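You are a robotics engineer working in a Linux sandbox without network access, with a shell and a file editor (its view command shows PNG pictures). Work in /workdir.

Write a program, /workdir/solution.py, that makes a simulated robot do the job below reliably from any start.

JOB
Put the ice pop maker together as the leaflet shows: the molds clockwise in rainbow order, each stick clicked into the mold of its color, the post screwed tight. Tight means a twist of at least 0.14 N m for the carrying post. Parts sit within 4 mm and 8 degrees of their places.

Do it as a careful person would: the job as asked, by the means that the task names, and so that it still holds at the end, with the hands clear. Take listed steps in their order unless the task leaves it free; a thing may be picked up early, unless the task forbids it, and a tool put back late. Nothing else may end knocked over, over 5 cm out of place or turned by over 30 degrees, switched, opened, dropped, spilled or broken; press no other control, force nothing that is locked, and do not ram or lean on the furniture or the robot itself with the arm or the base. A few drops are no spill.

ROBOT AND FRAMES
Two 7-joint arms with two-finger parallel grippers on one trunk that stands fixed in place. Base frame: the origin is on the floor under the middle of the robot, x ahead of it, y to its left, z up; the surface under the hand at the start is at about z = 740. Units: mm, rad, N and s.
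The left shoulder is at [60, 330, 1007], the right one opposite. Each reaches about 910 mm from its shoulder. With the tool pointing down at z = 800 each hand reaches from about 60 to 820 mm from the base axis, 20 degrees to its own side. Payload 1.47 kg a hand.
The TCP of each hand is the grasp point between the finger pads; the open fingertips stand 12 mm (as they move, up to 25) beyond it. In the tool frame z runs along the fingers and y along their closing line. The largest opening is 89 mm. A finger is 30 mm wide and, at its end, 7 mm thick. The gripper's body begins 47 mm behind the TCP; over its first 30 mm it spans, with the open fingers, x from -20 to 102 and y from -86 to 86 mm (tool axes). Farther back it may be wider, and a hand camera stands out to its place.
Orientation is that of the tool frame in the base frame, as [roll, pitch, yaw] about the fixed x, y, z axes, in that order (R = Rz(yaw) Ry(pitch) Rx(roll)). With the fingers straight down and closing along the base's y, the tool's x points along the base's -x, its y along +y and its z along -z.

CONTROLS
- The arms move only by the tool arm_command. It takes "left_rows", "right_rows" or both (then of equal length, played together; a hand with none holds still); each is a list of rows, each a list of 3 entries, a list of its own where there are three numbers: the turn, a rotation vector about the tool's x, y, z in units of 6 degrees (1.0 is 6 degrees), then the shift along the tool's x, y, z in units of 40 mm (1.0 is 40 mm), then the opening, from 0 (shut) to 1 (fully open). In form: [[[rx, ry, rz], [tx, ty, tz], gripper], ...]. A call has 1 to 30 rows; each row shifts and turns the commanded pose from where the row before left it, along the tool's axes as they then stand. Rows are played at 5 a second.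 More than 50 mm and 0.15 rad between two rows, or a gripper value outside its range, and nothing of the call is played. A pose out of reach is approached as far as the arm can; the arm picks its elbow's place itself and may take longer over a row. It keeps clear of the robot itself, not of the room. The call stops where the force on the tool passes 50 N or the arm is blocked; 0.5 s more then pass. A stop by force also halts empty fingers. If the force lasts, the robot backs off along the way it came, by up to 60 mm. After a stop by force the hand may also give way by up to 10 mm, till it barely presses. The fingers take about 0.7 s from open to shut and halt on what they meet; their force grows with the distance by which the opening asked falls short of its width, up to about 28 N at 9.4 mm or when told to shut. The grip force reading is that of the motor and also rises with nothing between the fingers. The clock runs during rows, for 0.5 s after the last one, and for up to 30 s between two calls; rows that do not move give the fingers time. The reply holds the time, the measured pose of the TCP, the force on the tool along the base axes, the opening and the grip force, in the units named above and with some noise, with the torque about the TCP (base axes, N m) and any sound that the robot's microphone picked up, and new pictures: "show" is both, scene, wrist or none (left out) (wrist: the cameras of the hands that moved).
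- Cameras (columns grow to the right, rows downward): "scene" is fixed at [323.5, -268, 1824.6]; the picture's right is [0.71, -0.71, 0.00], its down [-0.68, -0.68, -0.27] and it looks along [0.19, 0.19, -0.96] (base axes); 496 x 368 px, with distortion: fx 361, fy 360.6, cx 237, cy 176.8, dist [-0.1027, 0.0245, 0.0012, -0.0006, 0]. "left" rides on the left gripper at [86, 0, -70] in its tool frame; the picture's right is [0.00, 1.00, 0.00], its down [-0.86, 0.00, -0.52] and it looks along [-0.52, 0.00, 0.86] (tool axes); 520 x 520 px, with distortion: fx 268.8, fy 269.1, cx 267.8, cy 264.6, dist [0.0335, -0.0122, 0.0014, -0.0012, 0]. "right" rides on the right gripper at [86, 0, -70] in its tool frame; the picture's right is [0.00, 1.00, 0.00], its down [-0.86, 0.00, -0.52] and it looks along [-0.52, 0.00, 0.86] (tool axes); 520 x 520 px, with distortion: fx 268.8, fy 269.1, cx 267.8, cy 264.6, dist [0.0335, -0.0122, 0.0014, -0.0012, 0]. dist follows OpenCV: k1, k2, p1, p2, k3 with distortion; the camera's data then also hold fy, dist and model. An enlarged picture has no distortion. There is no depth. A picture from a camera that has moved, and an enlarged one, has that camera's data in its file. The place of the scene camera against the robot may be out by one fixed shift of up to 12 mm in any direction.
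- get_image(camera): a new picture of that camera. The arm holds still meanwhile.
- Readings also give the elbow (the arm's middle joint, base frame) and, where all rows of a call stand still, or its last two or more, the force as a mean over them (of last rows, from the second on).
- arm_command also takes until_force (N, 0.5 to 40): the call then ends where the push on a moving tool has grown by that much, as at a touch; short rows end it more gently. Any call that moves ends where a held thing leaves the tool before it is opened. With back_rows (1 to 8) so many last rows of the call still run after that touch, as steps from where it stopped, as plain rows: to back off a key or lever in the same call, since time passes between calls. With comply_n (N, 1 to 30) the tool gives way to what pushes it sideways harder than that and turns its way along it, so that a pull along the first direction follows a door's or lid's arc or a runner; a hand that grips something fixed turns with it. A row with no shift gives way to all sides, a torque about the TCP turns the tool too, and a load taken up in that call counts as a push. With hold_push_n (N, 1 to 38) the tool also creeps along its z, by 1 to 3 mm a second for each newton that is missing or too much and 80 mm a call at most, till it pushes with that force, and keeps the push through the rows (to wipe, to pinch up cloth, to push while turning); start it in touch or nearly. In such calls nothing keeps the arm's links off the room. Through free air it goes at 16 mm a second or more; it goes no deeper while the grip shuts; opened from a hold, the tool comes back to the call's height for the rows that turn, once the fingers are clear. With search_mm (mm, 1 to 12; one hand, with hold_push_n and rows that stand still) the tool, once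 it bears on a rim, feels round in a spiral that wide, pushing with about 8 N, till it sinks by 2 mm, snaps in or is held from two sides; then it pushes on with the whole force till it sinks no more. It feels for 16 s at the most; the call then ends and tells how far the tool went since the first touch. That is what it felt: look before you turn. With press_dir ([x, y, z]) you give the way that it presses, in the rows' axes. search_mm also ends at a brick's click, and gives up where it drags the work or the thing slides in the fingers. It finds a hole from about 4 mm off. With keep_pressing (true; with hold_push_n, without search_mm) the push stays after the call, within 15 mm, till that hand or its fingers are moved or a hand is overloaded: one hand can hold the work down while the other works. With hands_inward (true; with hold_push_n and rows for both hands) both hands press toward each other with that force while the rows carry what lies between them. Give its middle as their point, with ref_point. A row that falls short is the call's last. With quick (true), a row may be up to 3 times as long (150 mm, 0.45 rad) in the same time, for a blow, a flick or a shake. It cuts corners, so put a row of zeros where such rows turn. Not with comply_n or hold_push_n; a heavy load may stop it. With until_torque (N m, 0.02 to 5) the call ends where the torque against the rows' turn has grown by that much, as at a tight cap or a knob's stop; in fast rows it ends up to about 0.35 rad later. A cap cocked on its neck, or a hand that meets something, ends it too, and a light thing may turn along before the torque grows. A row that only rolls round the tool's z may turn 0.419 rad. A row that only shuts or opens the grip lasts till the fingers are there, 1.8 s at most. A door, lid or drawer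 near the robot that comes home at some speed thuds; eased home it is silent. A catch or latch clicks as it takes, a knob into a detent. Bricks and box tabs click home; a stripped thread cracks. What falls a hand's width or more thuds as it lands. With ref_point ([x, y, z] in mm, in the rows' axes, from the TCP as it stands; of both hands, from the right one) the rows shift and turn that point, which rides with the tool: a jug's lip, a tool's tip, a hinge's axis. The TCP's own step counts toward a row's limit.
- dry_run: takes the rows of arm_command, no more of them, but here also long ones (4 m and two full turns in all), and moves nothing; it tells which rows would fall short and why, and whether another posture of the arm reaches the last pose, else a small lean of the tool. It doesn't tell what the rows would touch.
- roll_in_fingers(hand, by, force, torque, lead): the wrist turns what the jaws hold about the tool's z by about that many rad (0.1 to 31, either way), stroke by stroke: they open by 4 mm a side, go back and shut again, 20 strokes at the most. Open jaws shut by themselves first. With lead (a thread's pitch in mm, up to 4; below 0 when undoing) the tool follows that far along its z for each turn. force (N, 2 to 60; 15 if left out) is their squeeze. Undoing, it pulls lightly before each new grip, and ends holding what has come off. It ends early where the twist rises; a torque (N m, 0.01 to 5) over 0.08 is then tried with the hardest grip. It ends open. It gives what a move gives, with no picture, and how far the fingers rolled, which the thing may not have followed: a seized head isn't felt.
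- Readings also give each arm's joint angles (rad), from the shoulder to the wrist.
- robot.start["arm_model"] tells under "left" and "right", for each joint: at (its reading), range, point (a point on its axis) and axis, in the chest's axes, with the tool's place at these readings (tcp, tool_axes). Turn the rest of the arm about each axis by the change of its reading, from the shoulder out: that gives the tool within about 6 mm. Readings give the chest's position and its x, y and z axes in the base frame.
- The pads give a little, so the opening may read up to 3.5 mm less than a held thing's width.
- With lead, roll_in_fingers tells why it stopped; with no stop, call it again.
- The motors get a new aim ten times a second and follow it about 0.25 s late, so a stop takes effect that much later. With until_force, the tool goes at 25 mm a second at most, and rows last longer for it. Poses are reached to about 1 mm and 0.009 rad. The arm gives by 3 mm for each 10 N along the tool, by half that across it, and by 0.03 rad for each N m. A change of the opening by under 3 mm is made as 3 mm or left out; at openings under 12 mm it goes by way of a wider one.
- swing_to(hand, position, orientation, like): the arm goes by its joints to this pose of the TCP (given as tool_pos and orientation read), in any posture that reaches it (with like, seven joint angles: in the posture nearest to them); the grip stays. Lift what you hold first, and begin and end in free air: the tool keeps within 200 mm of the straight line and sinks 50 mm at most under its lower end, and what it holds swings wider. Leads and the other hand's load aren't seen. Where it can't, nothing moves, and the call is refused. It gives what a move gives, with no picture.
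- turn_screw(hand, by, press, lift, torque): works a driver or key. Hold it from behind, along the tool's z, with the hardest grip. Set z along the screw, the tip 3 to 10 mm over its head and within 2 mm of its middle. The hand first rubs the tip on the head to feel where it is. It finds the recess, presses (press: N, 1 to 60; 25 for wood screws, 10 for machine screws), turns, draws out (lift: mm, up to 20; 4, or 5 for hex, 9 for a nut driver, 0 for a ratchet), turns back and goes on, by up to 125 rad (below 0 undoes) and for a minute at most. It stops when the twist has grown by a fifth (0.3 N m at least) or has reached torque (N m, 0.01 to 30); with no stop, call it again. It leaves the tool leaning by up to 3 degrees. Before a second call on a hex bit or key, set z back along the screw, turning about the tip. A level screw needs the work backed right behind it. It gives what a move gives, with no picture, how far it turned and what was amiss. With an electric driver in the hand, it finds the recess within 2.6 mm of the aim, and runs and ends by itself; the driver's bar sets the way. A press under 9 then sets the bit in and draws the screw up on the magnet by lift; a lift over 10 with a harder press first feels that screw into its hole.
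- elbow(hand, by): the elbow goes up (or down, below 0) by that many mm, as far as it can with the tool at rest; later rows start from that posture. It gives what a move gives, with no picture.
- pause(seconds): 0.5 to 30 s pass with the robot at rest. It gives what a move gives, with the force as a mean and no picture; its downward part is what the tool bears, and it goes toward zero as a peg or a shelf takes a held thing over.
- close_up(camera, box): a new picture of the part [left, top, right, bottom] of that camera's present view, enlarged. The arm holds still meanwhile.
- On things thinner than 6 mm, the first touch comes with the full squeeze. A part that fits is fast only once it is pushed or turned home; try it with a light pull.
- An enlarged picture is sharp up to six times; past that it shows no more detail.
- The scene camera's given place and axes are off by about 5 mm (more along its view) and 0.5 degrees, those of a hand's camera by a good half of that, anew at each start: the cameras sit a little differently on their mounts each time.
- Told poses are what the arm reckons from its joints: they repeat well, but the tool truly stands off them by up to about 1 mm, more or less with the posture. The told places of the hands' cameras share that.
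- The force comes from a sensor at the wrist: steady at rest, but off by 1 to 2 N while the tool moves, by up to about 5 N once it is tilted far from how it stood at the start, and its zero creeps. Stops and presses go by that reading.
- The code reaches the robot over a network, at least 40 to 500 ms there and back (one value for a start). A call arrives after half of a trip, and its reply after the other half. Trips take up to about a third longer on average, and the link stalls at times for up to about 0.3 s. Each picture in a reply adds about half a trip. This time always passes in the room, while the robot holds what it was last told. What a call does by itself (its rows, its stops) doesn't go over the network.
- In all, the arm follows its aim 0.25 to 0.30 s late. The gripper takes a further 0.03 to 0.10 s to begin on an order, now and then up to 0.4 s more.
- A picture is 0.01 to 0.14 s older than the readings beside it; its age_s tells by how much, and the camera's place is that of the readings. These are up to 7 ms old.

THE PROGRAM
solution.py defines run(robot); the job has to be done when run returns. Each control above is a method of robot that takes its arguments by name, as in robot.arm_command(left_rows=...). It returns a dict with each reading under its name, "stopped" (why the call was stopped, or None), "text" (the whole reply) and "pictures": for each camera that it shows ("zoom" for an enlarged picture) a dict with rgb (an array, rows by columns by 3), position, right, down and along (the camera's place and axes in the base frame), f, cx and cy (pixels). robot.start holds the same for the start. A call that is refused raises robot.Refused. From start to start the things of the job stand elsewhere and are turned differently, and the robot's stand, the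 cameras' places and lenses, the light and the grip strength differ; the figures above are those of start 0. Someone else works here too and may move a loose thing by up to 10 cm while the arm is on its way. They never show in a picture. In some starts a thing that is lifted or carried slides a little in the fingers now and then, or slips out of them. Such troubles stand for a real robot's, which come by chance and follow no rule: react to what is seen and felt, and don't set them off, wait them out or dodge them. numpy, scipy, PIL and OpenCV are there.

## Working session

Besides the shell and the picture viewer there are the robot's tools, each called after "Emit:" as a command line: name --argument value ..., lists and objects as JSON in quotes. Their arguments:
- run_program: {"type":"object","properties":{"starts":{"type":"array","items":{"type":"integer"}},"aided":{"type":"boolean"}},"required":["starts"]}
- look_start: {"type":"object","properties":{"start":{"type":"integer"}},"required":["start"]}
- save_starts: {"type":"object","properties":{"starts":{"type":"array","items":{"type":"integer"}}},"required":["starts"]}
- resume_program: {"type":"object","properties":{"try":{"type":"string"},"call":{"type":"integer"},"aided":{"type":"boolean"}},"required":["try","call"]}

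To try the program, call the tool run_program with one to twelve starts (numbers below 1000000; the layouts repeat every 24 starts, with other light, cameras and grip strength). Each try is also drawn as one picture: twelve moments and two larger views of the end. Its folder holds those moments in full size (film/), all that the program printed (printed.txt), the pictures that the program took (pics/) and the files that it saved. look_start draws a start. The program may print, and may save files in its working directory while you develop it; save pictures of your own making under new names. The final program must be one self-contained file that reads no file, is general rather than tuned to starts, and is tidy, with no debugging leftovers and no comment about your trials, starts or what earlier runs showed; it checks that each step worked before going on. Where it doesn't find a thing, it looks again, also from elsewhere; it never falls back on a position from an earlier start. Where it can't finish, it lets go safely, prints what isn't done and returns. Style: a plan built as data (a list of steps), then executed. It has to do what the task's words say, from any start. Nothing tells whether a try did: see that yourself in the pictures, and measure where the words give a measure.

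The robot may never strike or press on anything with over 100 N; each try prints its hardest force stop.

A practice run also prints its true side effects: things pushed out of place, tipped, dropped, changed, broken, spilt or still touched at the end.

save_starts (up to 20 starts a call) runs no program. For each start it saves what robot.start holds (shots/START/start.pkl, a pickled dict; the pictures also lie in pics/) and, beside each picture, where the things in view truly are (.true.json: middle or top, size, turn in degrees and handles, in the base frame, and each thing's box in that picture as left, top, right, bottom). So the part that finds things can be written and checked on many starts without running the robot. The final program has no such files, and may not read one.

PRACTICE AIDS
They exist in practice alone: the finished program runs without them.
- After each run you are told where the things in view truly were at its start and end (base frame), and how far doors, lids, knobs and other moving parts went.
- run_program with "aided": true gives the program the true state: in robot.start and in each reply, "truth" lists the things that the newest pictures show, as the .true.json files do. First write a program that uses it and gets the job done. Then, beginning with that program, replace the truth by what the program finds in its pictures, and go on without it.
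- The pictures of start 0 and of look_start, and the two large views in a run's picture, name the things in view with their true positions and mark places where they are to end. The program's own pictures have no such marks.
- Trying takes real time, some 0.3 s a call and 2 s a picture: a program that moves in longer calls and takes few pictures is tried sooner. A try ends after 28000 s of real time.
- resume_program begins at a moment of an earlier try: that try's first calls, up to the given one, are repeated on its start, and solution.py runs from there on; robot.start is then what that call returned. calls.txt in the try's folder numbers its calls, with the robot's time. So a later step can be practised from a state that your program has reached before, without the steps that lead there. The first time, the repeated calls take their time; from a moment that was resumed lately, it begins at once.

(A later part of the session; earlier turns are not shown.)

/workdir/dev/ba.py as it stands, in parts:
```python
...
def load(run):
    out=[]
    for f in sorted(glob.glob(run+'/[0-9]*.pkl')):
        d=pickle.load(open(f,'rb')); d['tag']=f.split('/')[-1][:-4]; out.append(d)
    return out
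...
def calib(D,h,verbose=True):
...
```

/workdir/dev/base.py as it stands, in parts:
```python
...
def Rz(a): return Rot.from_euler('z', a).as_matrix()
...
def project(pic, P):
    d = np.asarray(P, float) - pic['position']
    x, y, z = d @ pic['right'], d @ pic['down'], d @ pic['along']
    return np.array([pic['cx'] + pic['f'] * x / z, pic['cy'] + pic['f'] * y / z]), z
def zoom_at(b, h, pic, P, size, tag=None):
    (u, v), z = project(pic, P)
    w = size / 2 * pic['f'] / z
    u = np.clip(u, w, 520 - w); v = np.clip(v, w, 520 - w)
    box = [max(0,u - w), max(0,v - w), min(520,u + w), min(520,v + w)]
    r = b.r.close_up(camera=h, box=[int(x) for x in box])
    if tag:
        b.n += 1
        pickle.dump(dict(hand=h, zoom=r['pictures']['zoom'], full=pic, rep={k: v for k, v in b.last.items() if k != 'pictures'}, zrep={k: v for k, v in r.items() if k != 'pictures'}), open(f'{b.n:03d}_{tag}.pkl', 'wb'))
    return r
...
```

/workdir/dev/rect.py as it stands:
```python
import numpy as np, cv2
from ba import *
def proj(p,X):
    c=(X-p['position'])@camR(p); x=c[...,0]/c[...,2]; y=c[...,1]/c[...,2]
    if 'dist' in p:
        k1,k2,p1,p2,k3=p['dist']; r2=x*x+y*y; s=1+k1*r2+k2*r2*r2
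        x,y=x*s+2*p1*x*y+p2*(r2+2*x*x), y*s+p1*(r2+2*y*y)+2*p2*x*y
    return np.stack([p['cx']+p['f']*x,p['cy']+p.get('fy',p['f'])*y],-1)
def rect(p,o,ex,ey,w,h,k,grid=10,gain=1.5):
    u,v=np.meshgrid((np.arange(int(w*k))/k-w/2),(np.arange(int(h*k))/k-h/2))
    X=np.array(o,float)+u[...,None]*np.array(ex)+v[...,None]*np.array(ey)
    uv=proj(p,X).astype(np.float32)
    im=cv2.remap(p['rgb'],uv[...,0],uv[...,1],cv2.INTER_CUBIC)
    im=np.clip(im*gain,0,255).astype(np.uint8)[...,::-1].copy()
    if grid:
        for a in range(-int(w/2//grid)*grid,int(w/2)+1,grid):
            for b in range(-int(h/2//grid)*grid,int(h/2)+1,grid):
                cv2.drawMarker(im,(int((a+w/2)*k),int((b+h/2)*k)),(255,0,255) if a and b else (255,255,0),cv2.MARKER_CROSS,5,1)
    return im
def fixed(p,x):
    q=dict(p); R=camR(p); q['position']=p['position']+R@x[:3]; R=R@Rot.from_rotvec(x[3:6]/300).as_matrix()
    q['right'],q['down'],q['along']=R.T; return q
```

View /workdir/v/a.png

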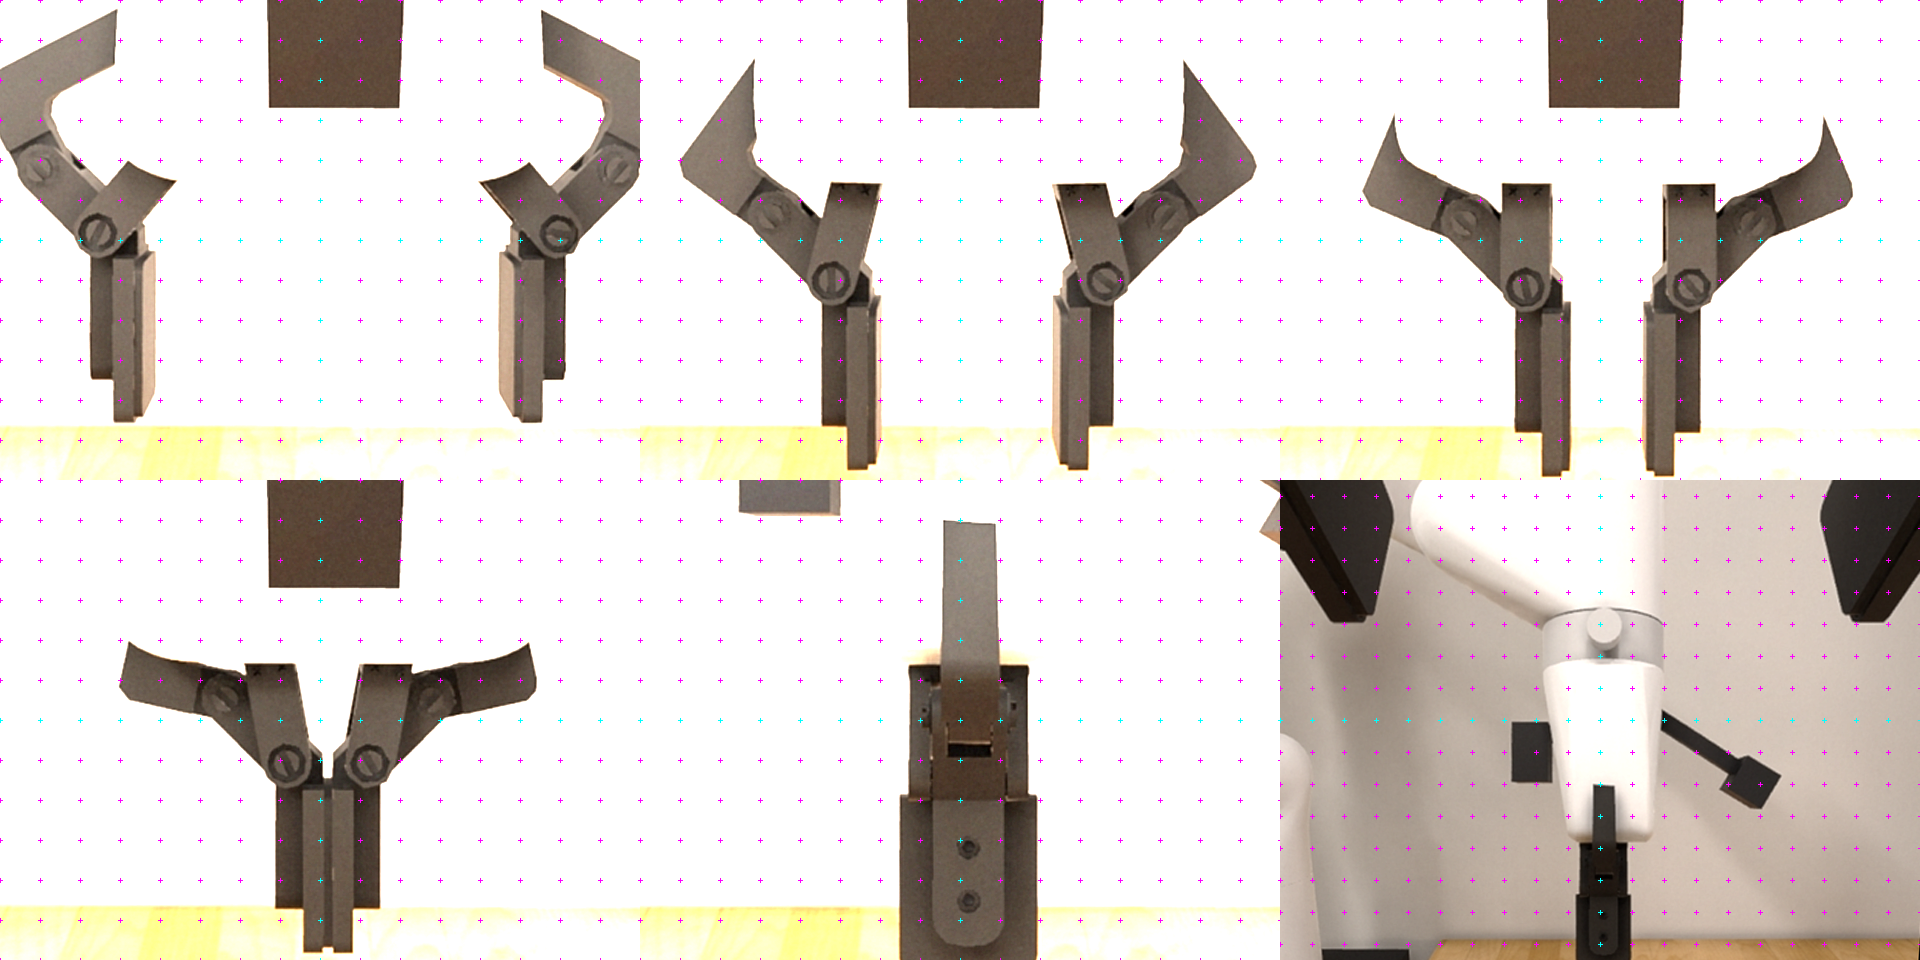

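```bash
cd /workdir
cat > dev/pfit.py <<'EOF'
from rect import *
np.set_printoptions(precision=2,suppress=True,linewidth=170)
def ring(a,b,r,z,n=5):
    t=np.linspace(0,np.pi/2,n); out=[]
    for k,(sx,sy) in enumerate(((1,1),(-1,1),(-1,-1),(1,-1))):
        u=t+k*np.pi/2; out.append(np.c_[sx*(a-r)+r*np.cos(u),sy*(b-r)+r*np.sin(u),np.full(n,z)])
    return np.vstack(out)
def circ(r,z,n=48):
    t=np.arange(n)*2*np.pi/n; return np.c_[r*np.cos(t),r*np.sin(t),np.full(n,z)]
def RZ(a): return Rot.from_euler('z',a).as_matrix()
def samples(pieces,p,union,sp=5):
    # returns piece idx, i, j, w, normal
    out=[]; M=np.zeros(p['rgb'].shape[:2],np.uint8)
    for k,V in enumerate(pieces):
        uv=proj(p,V).astype(np.float32); h=cv2.convexHull(uv,returnPoints=False,clockwise=False)[:,0]
        if k in union: cv2.fillConvexPoly(M,np.round(uv[h]*8).astype(np.int32),1,shift=3)
        a=uv[h]; b=np.roll(a,-1,0); L=np.linalg.norm(b-a,axis=1); c=np.r_[0,np.cumsum(L)]
        s=np.arange(0,c[-1],sp); e=np.minimum(np.searchsorted(c,s,'right')-1,len(L)-1); w=(s-c[e])/L[e]
        d=(b-a)[e]/L[e,None]; n=np.c_[d[:,1],-d[:,0]]
        out.append([k,h[e],np.roll(h,-1)[e],w,n,a[e]+(b-a)[e]*w[:,None]])
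    for o in out:
        q=np.round(o[5]+3*o[4]).astype(int); ok=(q>3).all(1)&(q<515).all(1)
        if o[0] in union: ok[ok]=M[q[ok,1],q[ok,0]]==0
        o[1:]=[x[ok] for x in o[1:]]
    return out
def edges(img,uv,n,r,pol=0):
    s=np.arange(-r-1,r+1.01,0.5); g=(uv[:,None]+n[:,None]*s[:,None]).astype(np.float32)
    pr=cv2.remap(img,g[...,0],g[...,1],cv2.INTER_LINEAR)
    d=pr[:,2:]-pr[:,:-2]
    d=np.linalg.norm(d,axis=2) if pol==0 else np.maximum(0,pol*d.sum(2))
    s=s[1:-1]; k=np.clip((d*np.exp(-.5*(s/r)**2)).argmax(1),1,len(s)-2); i=np.arange(len(k))
    a,b,c=d[i,k-1],d[i,k],d[i,k+1]; off=np.clip(.5*(a-c)/np.minimum(a-2*b+c,-1e-6),-1,1)*.5
    return uv+n*(s[k]+off)[:,None], b
def fit(model,x0,views,union,pol={},sd=None,rs=(12,8,5,3,3,2),out=None,thr=4):
    # model(x, view) -> pieces, pic
    x=np.array(x0,float); imgs=[cv2.GaussianBlur(v['zoom']['rgb'].astype(np.float32),(0,0),1.0) for v in views]
    for r in rs:
        S=[]
        for v,img in zip(views,imgs):
            P,p=model(x,v); ss=[]
            for k,i,j,w,n,uv in samples(P,p,union):
                if len(i)==0: continue
                e,g=edges(img,uv,n,r,pol.get(k,0)); ok=g>thr
                ss.append((k,i[ok],j[ok],w[ok],n[ok],e[ok]))
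            S.append(ss)
        def res(x,per=False):
            o=[]
            for v,ss in zip(views,S):
                P,p=model(x,v)
                o.append(np.concatenate([((proj(p,P[k][i]*(1-w[:,None])+P[k][j]*w[:,None])-e)*n).sum(1) for k,i,j,w,n,e in ss]))
            if per: return o
            return np.concatenate(o+([(x-x0)/sd] if sd is not None else []))
        x=least_squares(res,x,loss='cauchy',f_scale=max(0.7,r/4),max_nfev=8).x
    print('med px',np.array([np.median(abs(o)) for o in res(x,True)]))
    if out:
        ims=[]
        for v in views:
            P,p=model(x,v); im=np.clip(p['rgb'][...,::-1]*1.4,0,255).astype(np.uint8).copy()
            for o in samples(P,p,union):
                for u in o[5]: cv2.circle(im,tuple(np.round(u*8).astype(int)),6,(255,0,255),-1,shift=3)
            ims.append(im)
        cv2.imwrite(out,np.hstack(ims[:4]))
    return x
EOF
cat > dev/t1.py <<'EOF'
from pfit import *
for run,c,yaw in (('runs/006_start16',(519,91),83),('runs/005_start3',(506,5),87)):
  D=load(run); C={}
  for h in ('left','right'):
    V=[d for d in D if d['tag'].endswith('stand') and d['hand']==h]
    def model(x,v):
        X,Y,Z,A,h0,R,H,ao,bo,ro,ai,bi,ri,rb,hb,hs,rs=x[6:]
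        P=[np.vstack([circ(87,0,90),circ(87,h0,90)])]
        for k in range(5):
            for a,b,r in ((ao,bo,ro),(ai,bi,ri)): P.append((ring(a,b,r,H)+[0,R,0])@RZ(k*2*np.pi/5).T)
        P+=[circ(rb,hb),circ(rs,hs),circ(87,h0,90)]
        return [p@RZ(A/60).T+[X,Y,Z] for p in P], fixed(v['zoom'],x[:6])
    x0=np.array([0,0,0,0,0,0,*c,740,np.radians(yaw)*60,6,60,32,25.5,16.3,7,22.7,13.5,5,11,20,34,3])
    sd=np.array([9]*10+[1]*13)*1.
    pol={k:(-1 if k%2 else 1) for k in range(1,11)}; pol[11]=pol[12]=-1
    sd1=sd.copy(); sd1[10:]=0.01
    x=fit(model,x0,V,{0},pol,sd1,rs=(16,10,6))
    x=fit(model,x,V,{0},pol,sd,rs=(6,4,3,2),out='v/a.png' if h=='left' and '16' in run else None)
    x[9]=np.degrees(x[9]/60); print(h,x[:6],x[6:10],x[10:]); C[h]=x[:6]
  pickle.dump(C,open(run+'/calib.pk','wb'))
EOF
time python3 dev/t1.py
```

```text
med px [0.38 0.46 0.35 0.37 0.39 0.47]
med px [0.39 0.43 0.31 0.35 0.39 0.42]
left [-1.48 -0.34  1.23 -0.21 -0.23  1.58] [519.37  91.18 741.54  82.92] [ 5.91 58.94 32.1  25.21 16.26  6.99 22.71 13.74  5.77 11.05 17.9  30.    3.04]
med px [0.41 0.31 0.58 0.35 0.5 ]
med px [0.38 0.32 0.51 0.3  0.48]
right [ 0.51  0.17 -0.08 -0.47  0.57  1.67] [518.36  92.58 741.72  82.86] [ 5.86 58.96 31.9  25.25 16.28  7.11 22.71 13.73  5.66 11.05 17.87 29.98  3.  ]
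med px [0.43 0.49 0.38 0.34 0.44 0.36]
med px [0.43 0.41 0.35 0.29 0.34 0.32]
left [ 0.56 -3.05 -2.25 -1.81 -0.54  0.73] [505.96   6.27 741.2   87.29] [ 6.05 59.1  31.57 25.36 16.33  7.21 22.73 13.72  5.54 11.06 17.75 29.71  3.04]
med px [0.62 0.54 0.81 0.43 0.55 0.49]
med px [0.6  0.46 0.78 0.39 0.5  0.41]
right [ 2.27 -4.57 -0.28 -0.21 -2.83  2.06] [505.86   6.21 741.68  86.51] [ 5.73 58.96 31.68 25.2  16.24  6.8  22.73 13.74  5.81 11.07 17.63 29.62  3.05]
real	0m28.353s
user	0m41.959s
sys	0m0.180s
```

View /workdir/v/a.png

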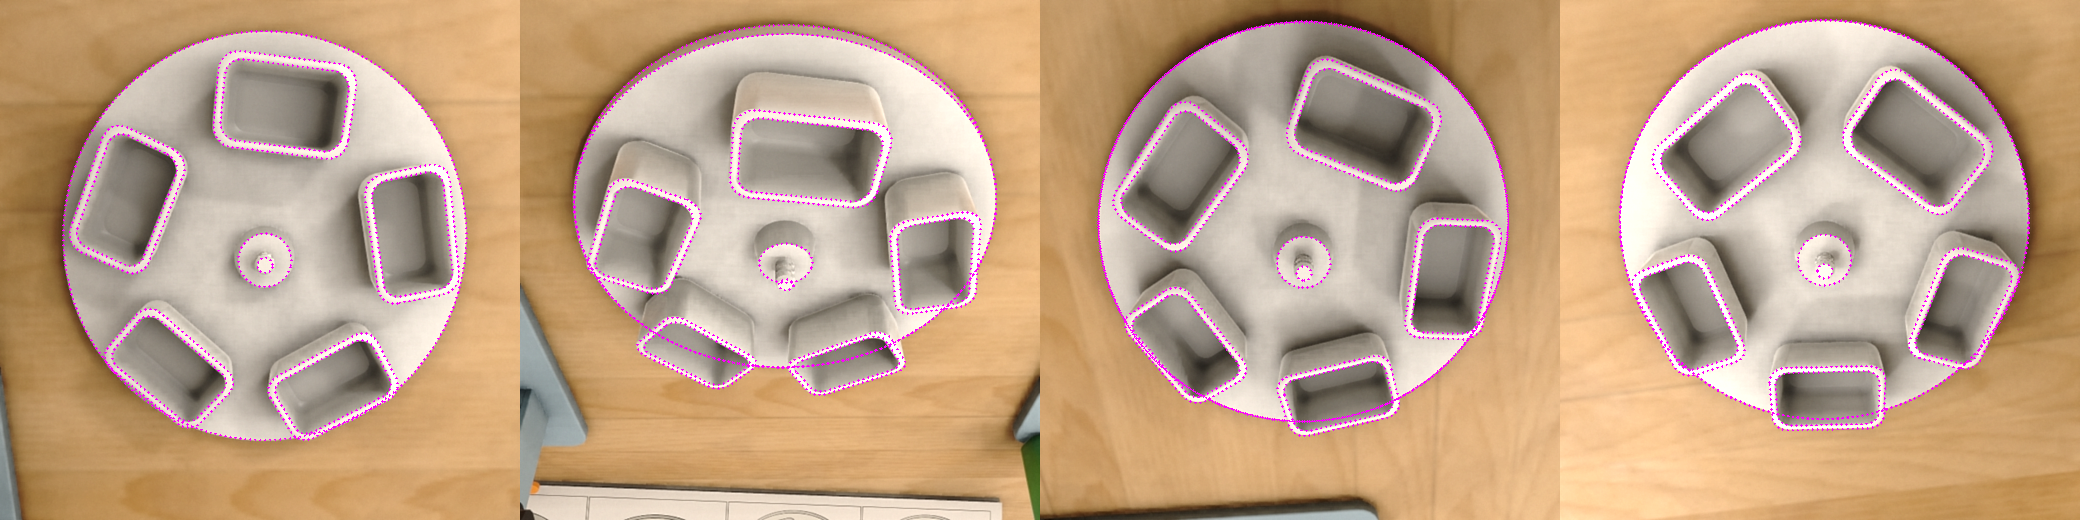

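```bash
cd /workdir
cat > dev/t1.py <<'EOF'
from pfit import *
def pose(x,R0): return Rot.from_rotvec(x[3:6]/40).as_matrix()@R0, x[:3]
def EU(yaw,tilt): return RZ(np.radians(yaw))@Rot.from_euler('x',np.radians(tilt)).as_matrix()
def go(run,tag,build,c,R0,s0,out=None,union=None,rs=(20,14,8)):
    D=load(run); C=pickle.load(open(run+'/calib.pk','rb'))
    V=[d for d in D if d['tag'].endswith(tag)]
    def model(x,v):
        R,t=pose(x,R0); return [p@R.T+t for p in build(x[6:])], fixed(v['zoom'],C[v['hand']])
    x0=np.array([*c,0,0,0,*s0],float); sd=np.array([9]*6+[1.]*len(s0)); sd1=sd.copy(); sd1[6:]=.01
    U=set(range(len(build(x0[6:])))) if union is None else union
    x=fit(model,x0,V,U,{},sd1,rs=rs)
    x=fit(model,x,V,U,{},sd,rs=(8,6,4,3),out=out)
    R,t=pose(x,R0); print(tag,t,Rot.from_matrix(R).as_euler('xyz',degrees=True),x[6:])
def mold(s):
    a,b,r,a0,b0,r0,z0,z1=s
    return [np.vstack([ring(a,b,r,z1),ring(a0,b0,r0,z0+2),ring(a0-1.5,b0-1.5,r0-1.5,z0)])]
def plate(a0,a1,b,z0,z1,r):
    # flat bar along z with rounded end at z1
    sg=np.sign(z1-z0); t=np.linspace(0,np.pi/2,5)
    o=np.vstack([[[a0,z0]],np.c_[a1-r+r*np.cos(t),z1-sg*(r-r*np.sin(t))]])
    return np.array([[sx*x,sy*b,z] for x,z in o for sx in (1,-1) for sy in (1,-1)])
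def stick(s):
    ba,bb,bz,br, pa,pb,pr,pz, ga,gb,gr,gz0,ga1,gz1, ha0,ha1,hb,hz,hr=s
    return [plate(ba,ba,bb,0,bz,br), np.vstack([ring(pa,pb,pr,pz),ring(pa,pb,pr,gz0)]),
            np.vstack([ring(ga,gb,gr,gz0),ring(ga+ga1,gb+ga1,gr+ga1,gz1)]), plate(ha0,ha1,hb,gz0,hz,hr)]
def post(s):
    z0,rf,zf,zc,rs,zk0,zk1,rk,zk2,zk3,rt=s
    return [np.vstack([circ(rf,z0,24),circ(rf,zf,24),circ(rs,zc,24)]),np.vstack([circ(rs,zc,24),circ(rs,zk0,24)]),np.vstack([circ(rs+3,zk0,24),circ(rk,zk1,24),circ(rk,zk2,24),circ(rt,zk3,24)])]
def box(x0,x1,y0,y1,z0,z1): return np.array([[x,y,z] for x in (x0,x1) for y in (y0,y1) for z in (z0,z1)])
def rack(s):
    a,y,b,h,ai,bi,hb=s
    P=[np.vstack([ring(120,100,10,0),ring(120,100,10,hb)])]
    for sy in (1,-1): P+=[box(-a,a,sy*y-b,sy*y+b,h,h),box(-ai,ai,sy*y-bi,sy*y+bi,h,h)]
    return P
if __name__=='__main__':
  go('runs/006_start16','yellow_mold',mold,(501,358,789),EU(-170,0),[23,14,5,20,11,4,-40,40],'v/a.png')
  go('runs/005_start3','red_mold',mold,(442,187,752),EU(-81,88),[23,14,5,20,11,4,-40,40])
  S=[7,2.5,-49.5,6, 19.5,10.5,4,-1.5, 25,16,6,4.5,.5,12.5, 8.5,10.3,5,49.5,7]
  go('runs/006_start16','red_stick',stick,(440,-105,757),EU(166,90),S,'v/b.png')
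  go('runs/005_start3','yellow_stick',stick,(479,-211,757),EU(-57,90),S)
  go('runs/006_start16','stick_board',rack,(588,-153,740),EU(-90,0),[106,50,15,69,102,11,9],'v/c.png',union=set())
  cv2.imwrite('v/a.png',cv2.resize(np.vstack([cv2.imread(f'v/{k}.png') for k in 'abc']),None,fx=.8,fy=.8,interpolation=cv2.INTER_AREA))
EOF
time python3 dev/t1.py; cp dev/t1.py dev/shapes.py
```

```text
med px [0.88 1.44 1.12 1.07 0.65]
med px [0.32 1.32 0.52 0.57 0.76]
yellow_mold [501.89 358.33 788.12] [  -0.04   -0.66 -170.53] [ 22.12  14.     6.91  19.9   11.04   6.19 -39.67  39.67]
med px [0.5  0.31 0.46 0.32]
med px [0.3  0.31 0.22 0.27]
red_mold [442.46 187.78 751.77] [ 88.25   0.36 -80.88] [ 22.98  14.35   6.8   20.08  10.21   5.51 -39.47  39.86]
med px [1.16 0.82 0.95 1.39]
med px [0.42 0.45 0.6  1.34]
red_stick [ 439.53 -104.27  756.47] [ 90.41   2.51 165.74] [  6.61   1.58 -48.97   5.9   19.4    8.52   0.18  -0.14  24.84  15.59   7.76   6.02   1.23  13.67   7.66  10.24   5.08  49.37   7.77]
med px [0.55 0.77 0.5  0.54]
med px [0.29 0.75 0.22 0.34]
yellow_stick [ 477.82 -210.86  754.08] [ 89.61   0.48 -57.64] [  6.99   1.45 -50.97   5.85  18.94   9.65   1.37  -1.32  25.66  16.73   8.82   5.15   0.64  12.2    7.96  10.49   4.07  48.6    8.17]
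med px [0.66 0.27 0.13 0.57]
med px [0.66 0.18 0.12 0.53]
stick_board [ 587.98 -151.46  746.98] [  0.03   0.05 -90.26] [99.95 50.01 11.57 61.13 99.95 11.57  1.85]
real	0m7.214s
user	0m13.861s
sys	0m0.120s
```

View /workdir/v/a.png

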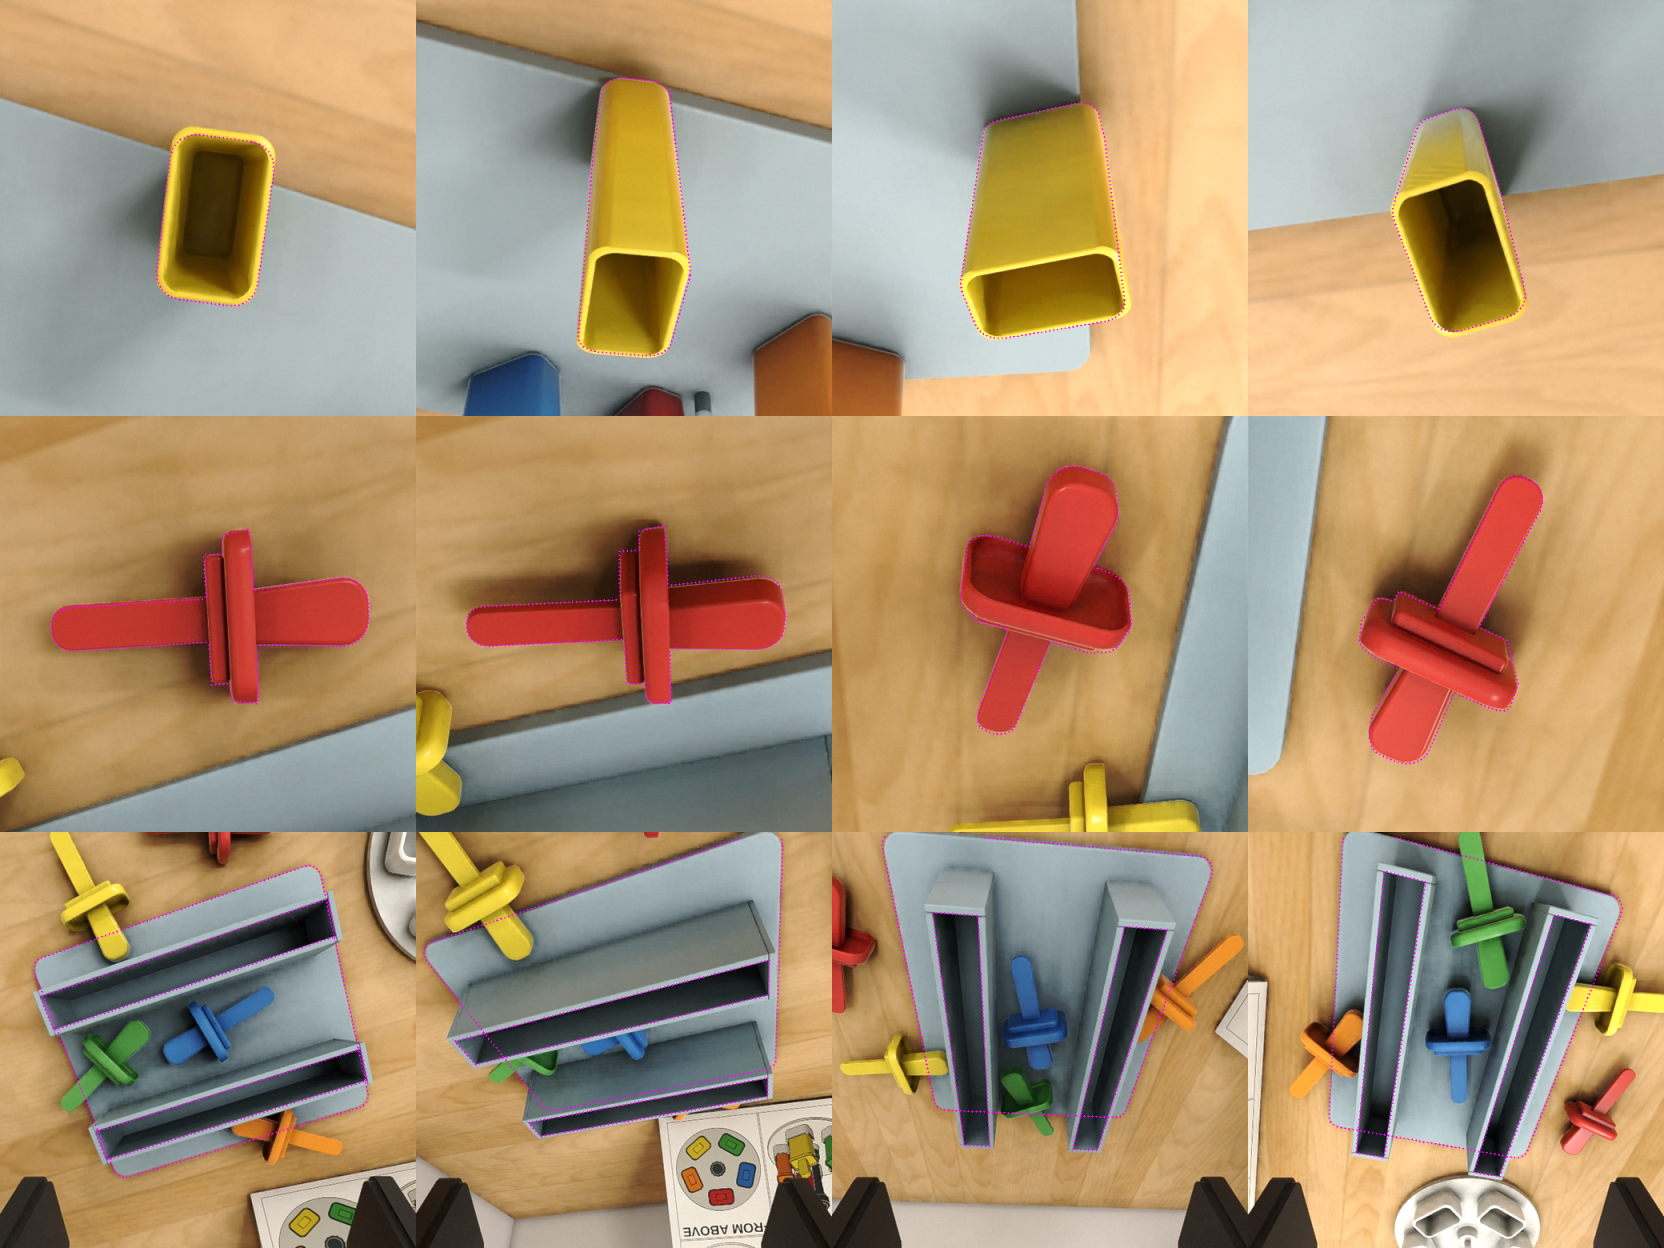

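```bash
cd /workdir
cat > dev/t1.py <<'EOF'
from shapes import *
yaw=np.degrees(np.arctan2(.88,.47))+90
go('runs/005_start3','carrying_post',post,(549,175,760),EU(yaw,85),[-74,10,-60,-50,7,50,54,16,69,74,12],'v/b.png')
import json
# colour statistics
import collections
S=collections.defaultdict(list)
for s in range(28):
    d=pickle.load(open(f'shots/{s}/start.pkl','rb'))
    for c in ('left','right'):
        p=d['pictures'][c]; im=cv2.GaussianBlur(p['rgb'].astype(np.float32),(0,0),0.8)
        L=np.log(im+4); F=np.dstack([L[...,0]-L[...,1],L[...,1]-L[...,2],L.mean(2)])
        w=np.median(F[40:200,150:380].reshape(-1,3),0); S['wood abs'].append(w)
        for t in json.load(open(f'shots/{s}/pics/000_{c}.true.json'))['things']:
            P=np.array(t['centre'],float)
            if 'board' in t['name']: P=P+[0,0,-1]
            if 'stand' in t['name']: P=P+[0,25,-9]
            if (P-p['position'])@p['along']<50: continue
            u,v=np.round(proj(p,P)).astype(int)
            if 10<u<510 and (10<v<305 or (v<460 and 175<u<345)) and 'box' in t:
                S[t['name'].replace(' mold','').replace(' stick','') if 'board' not in t['name'] else t['name']].append(F[v,u]-w)
for k,v in S.items():
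    v=np.array(v); print(k,len(v),*[np.percentile(v[:,i],[2,15,50,85,98]) for i in range(3)])
EOF
time python3 dev/t1.py
```

```text
med px [0.38 0.59 0.45 0.44]
med px [0.22 0.62 0.36 0.35]
carrying_post [548.99 176.64 760.02] [ 84.57   9.04 152.28] [-74.27  10.65 -58.62 -44.2    6.75  50.15  53.63  16.09  69.36  71.06  14.62]
wood abs 56 [0.13 0.19 0.22 0.26 0.29] [0.17 0.31 0.36 0.42 0.47] [4.49 4.67 4.82 4.94 5.05]
ice pop stand 39 [-0.21 -0.19 -0.19 -0.18 -0.18] [-0.39 -0.34 -0.3  -0.28 -0.27] [0.02 0.08 0.18 0.22 0.3 ]
red 48 [0.69 0.82 1.02 1.18 1.3 ] [-0.26 -0.2  -0.14 -0.09  0.02] [-1.31 -1.05 -0.84 -0.54 -0.29]
orange 50 [-0.37 -0.24  0.26  0.41  0.57] [-0.41 -0.32  0.66  0.92  1.05] [-1.39 -0.96 -0.53 -0.17  0.06]
yellow 52 [-0.1  -0.09 -0.07 -0.03 -0.01] [0.52 0.73 0.9  1.25 1.52] [-0.92 -0.61 -0.28 -0.01  0.21]
green 57 [-1.08 -0.89 -0.68 -0.39 -0.32] [-0.37 -0.27  0.42  0.63  0.72] [-1.18 -1.1  -0.7  -0.21 -0.02]
blue 43 [-1.03 -0.82 -0.63 -0.33 -0.3 ] [-0.93 -0.78 -0.66 -0.37 -0.34] [-1.38 -0.75 -0.37 -0.12 -0.03]
carrying post 17 [-0.28 -0.26 -0.24 -0.17 -0.09] [-0.4  -0.35 -0.32 -0.2   0.21] [-0.83 -0.65 -0.47 -0.29 -0.16]
mold board 17 [-0.67 -0.31 -0.29  0.52  0.89] [-0.76 -0.45 -0.37 -0.09  1.21] [-1.57 -0.58  0.09  0.2   0.23]
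stick board 30 [-0.9  -0.62 -0.33 -0.06  0.4 ] [-0.83 -0.53 -0.36  0.68  1.27] [-0.84 -0.58 -0.43 -0.13 -0.04]
real	0m1.867s
user	0m2.948s
sys	0m0.103s
```

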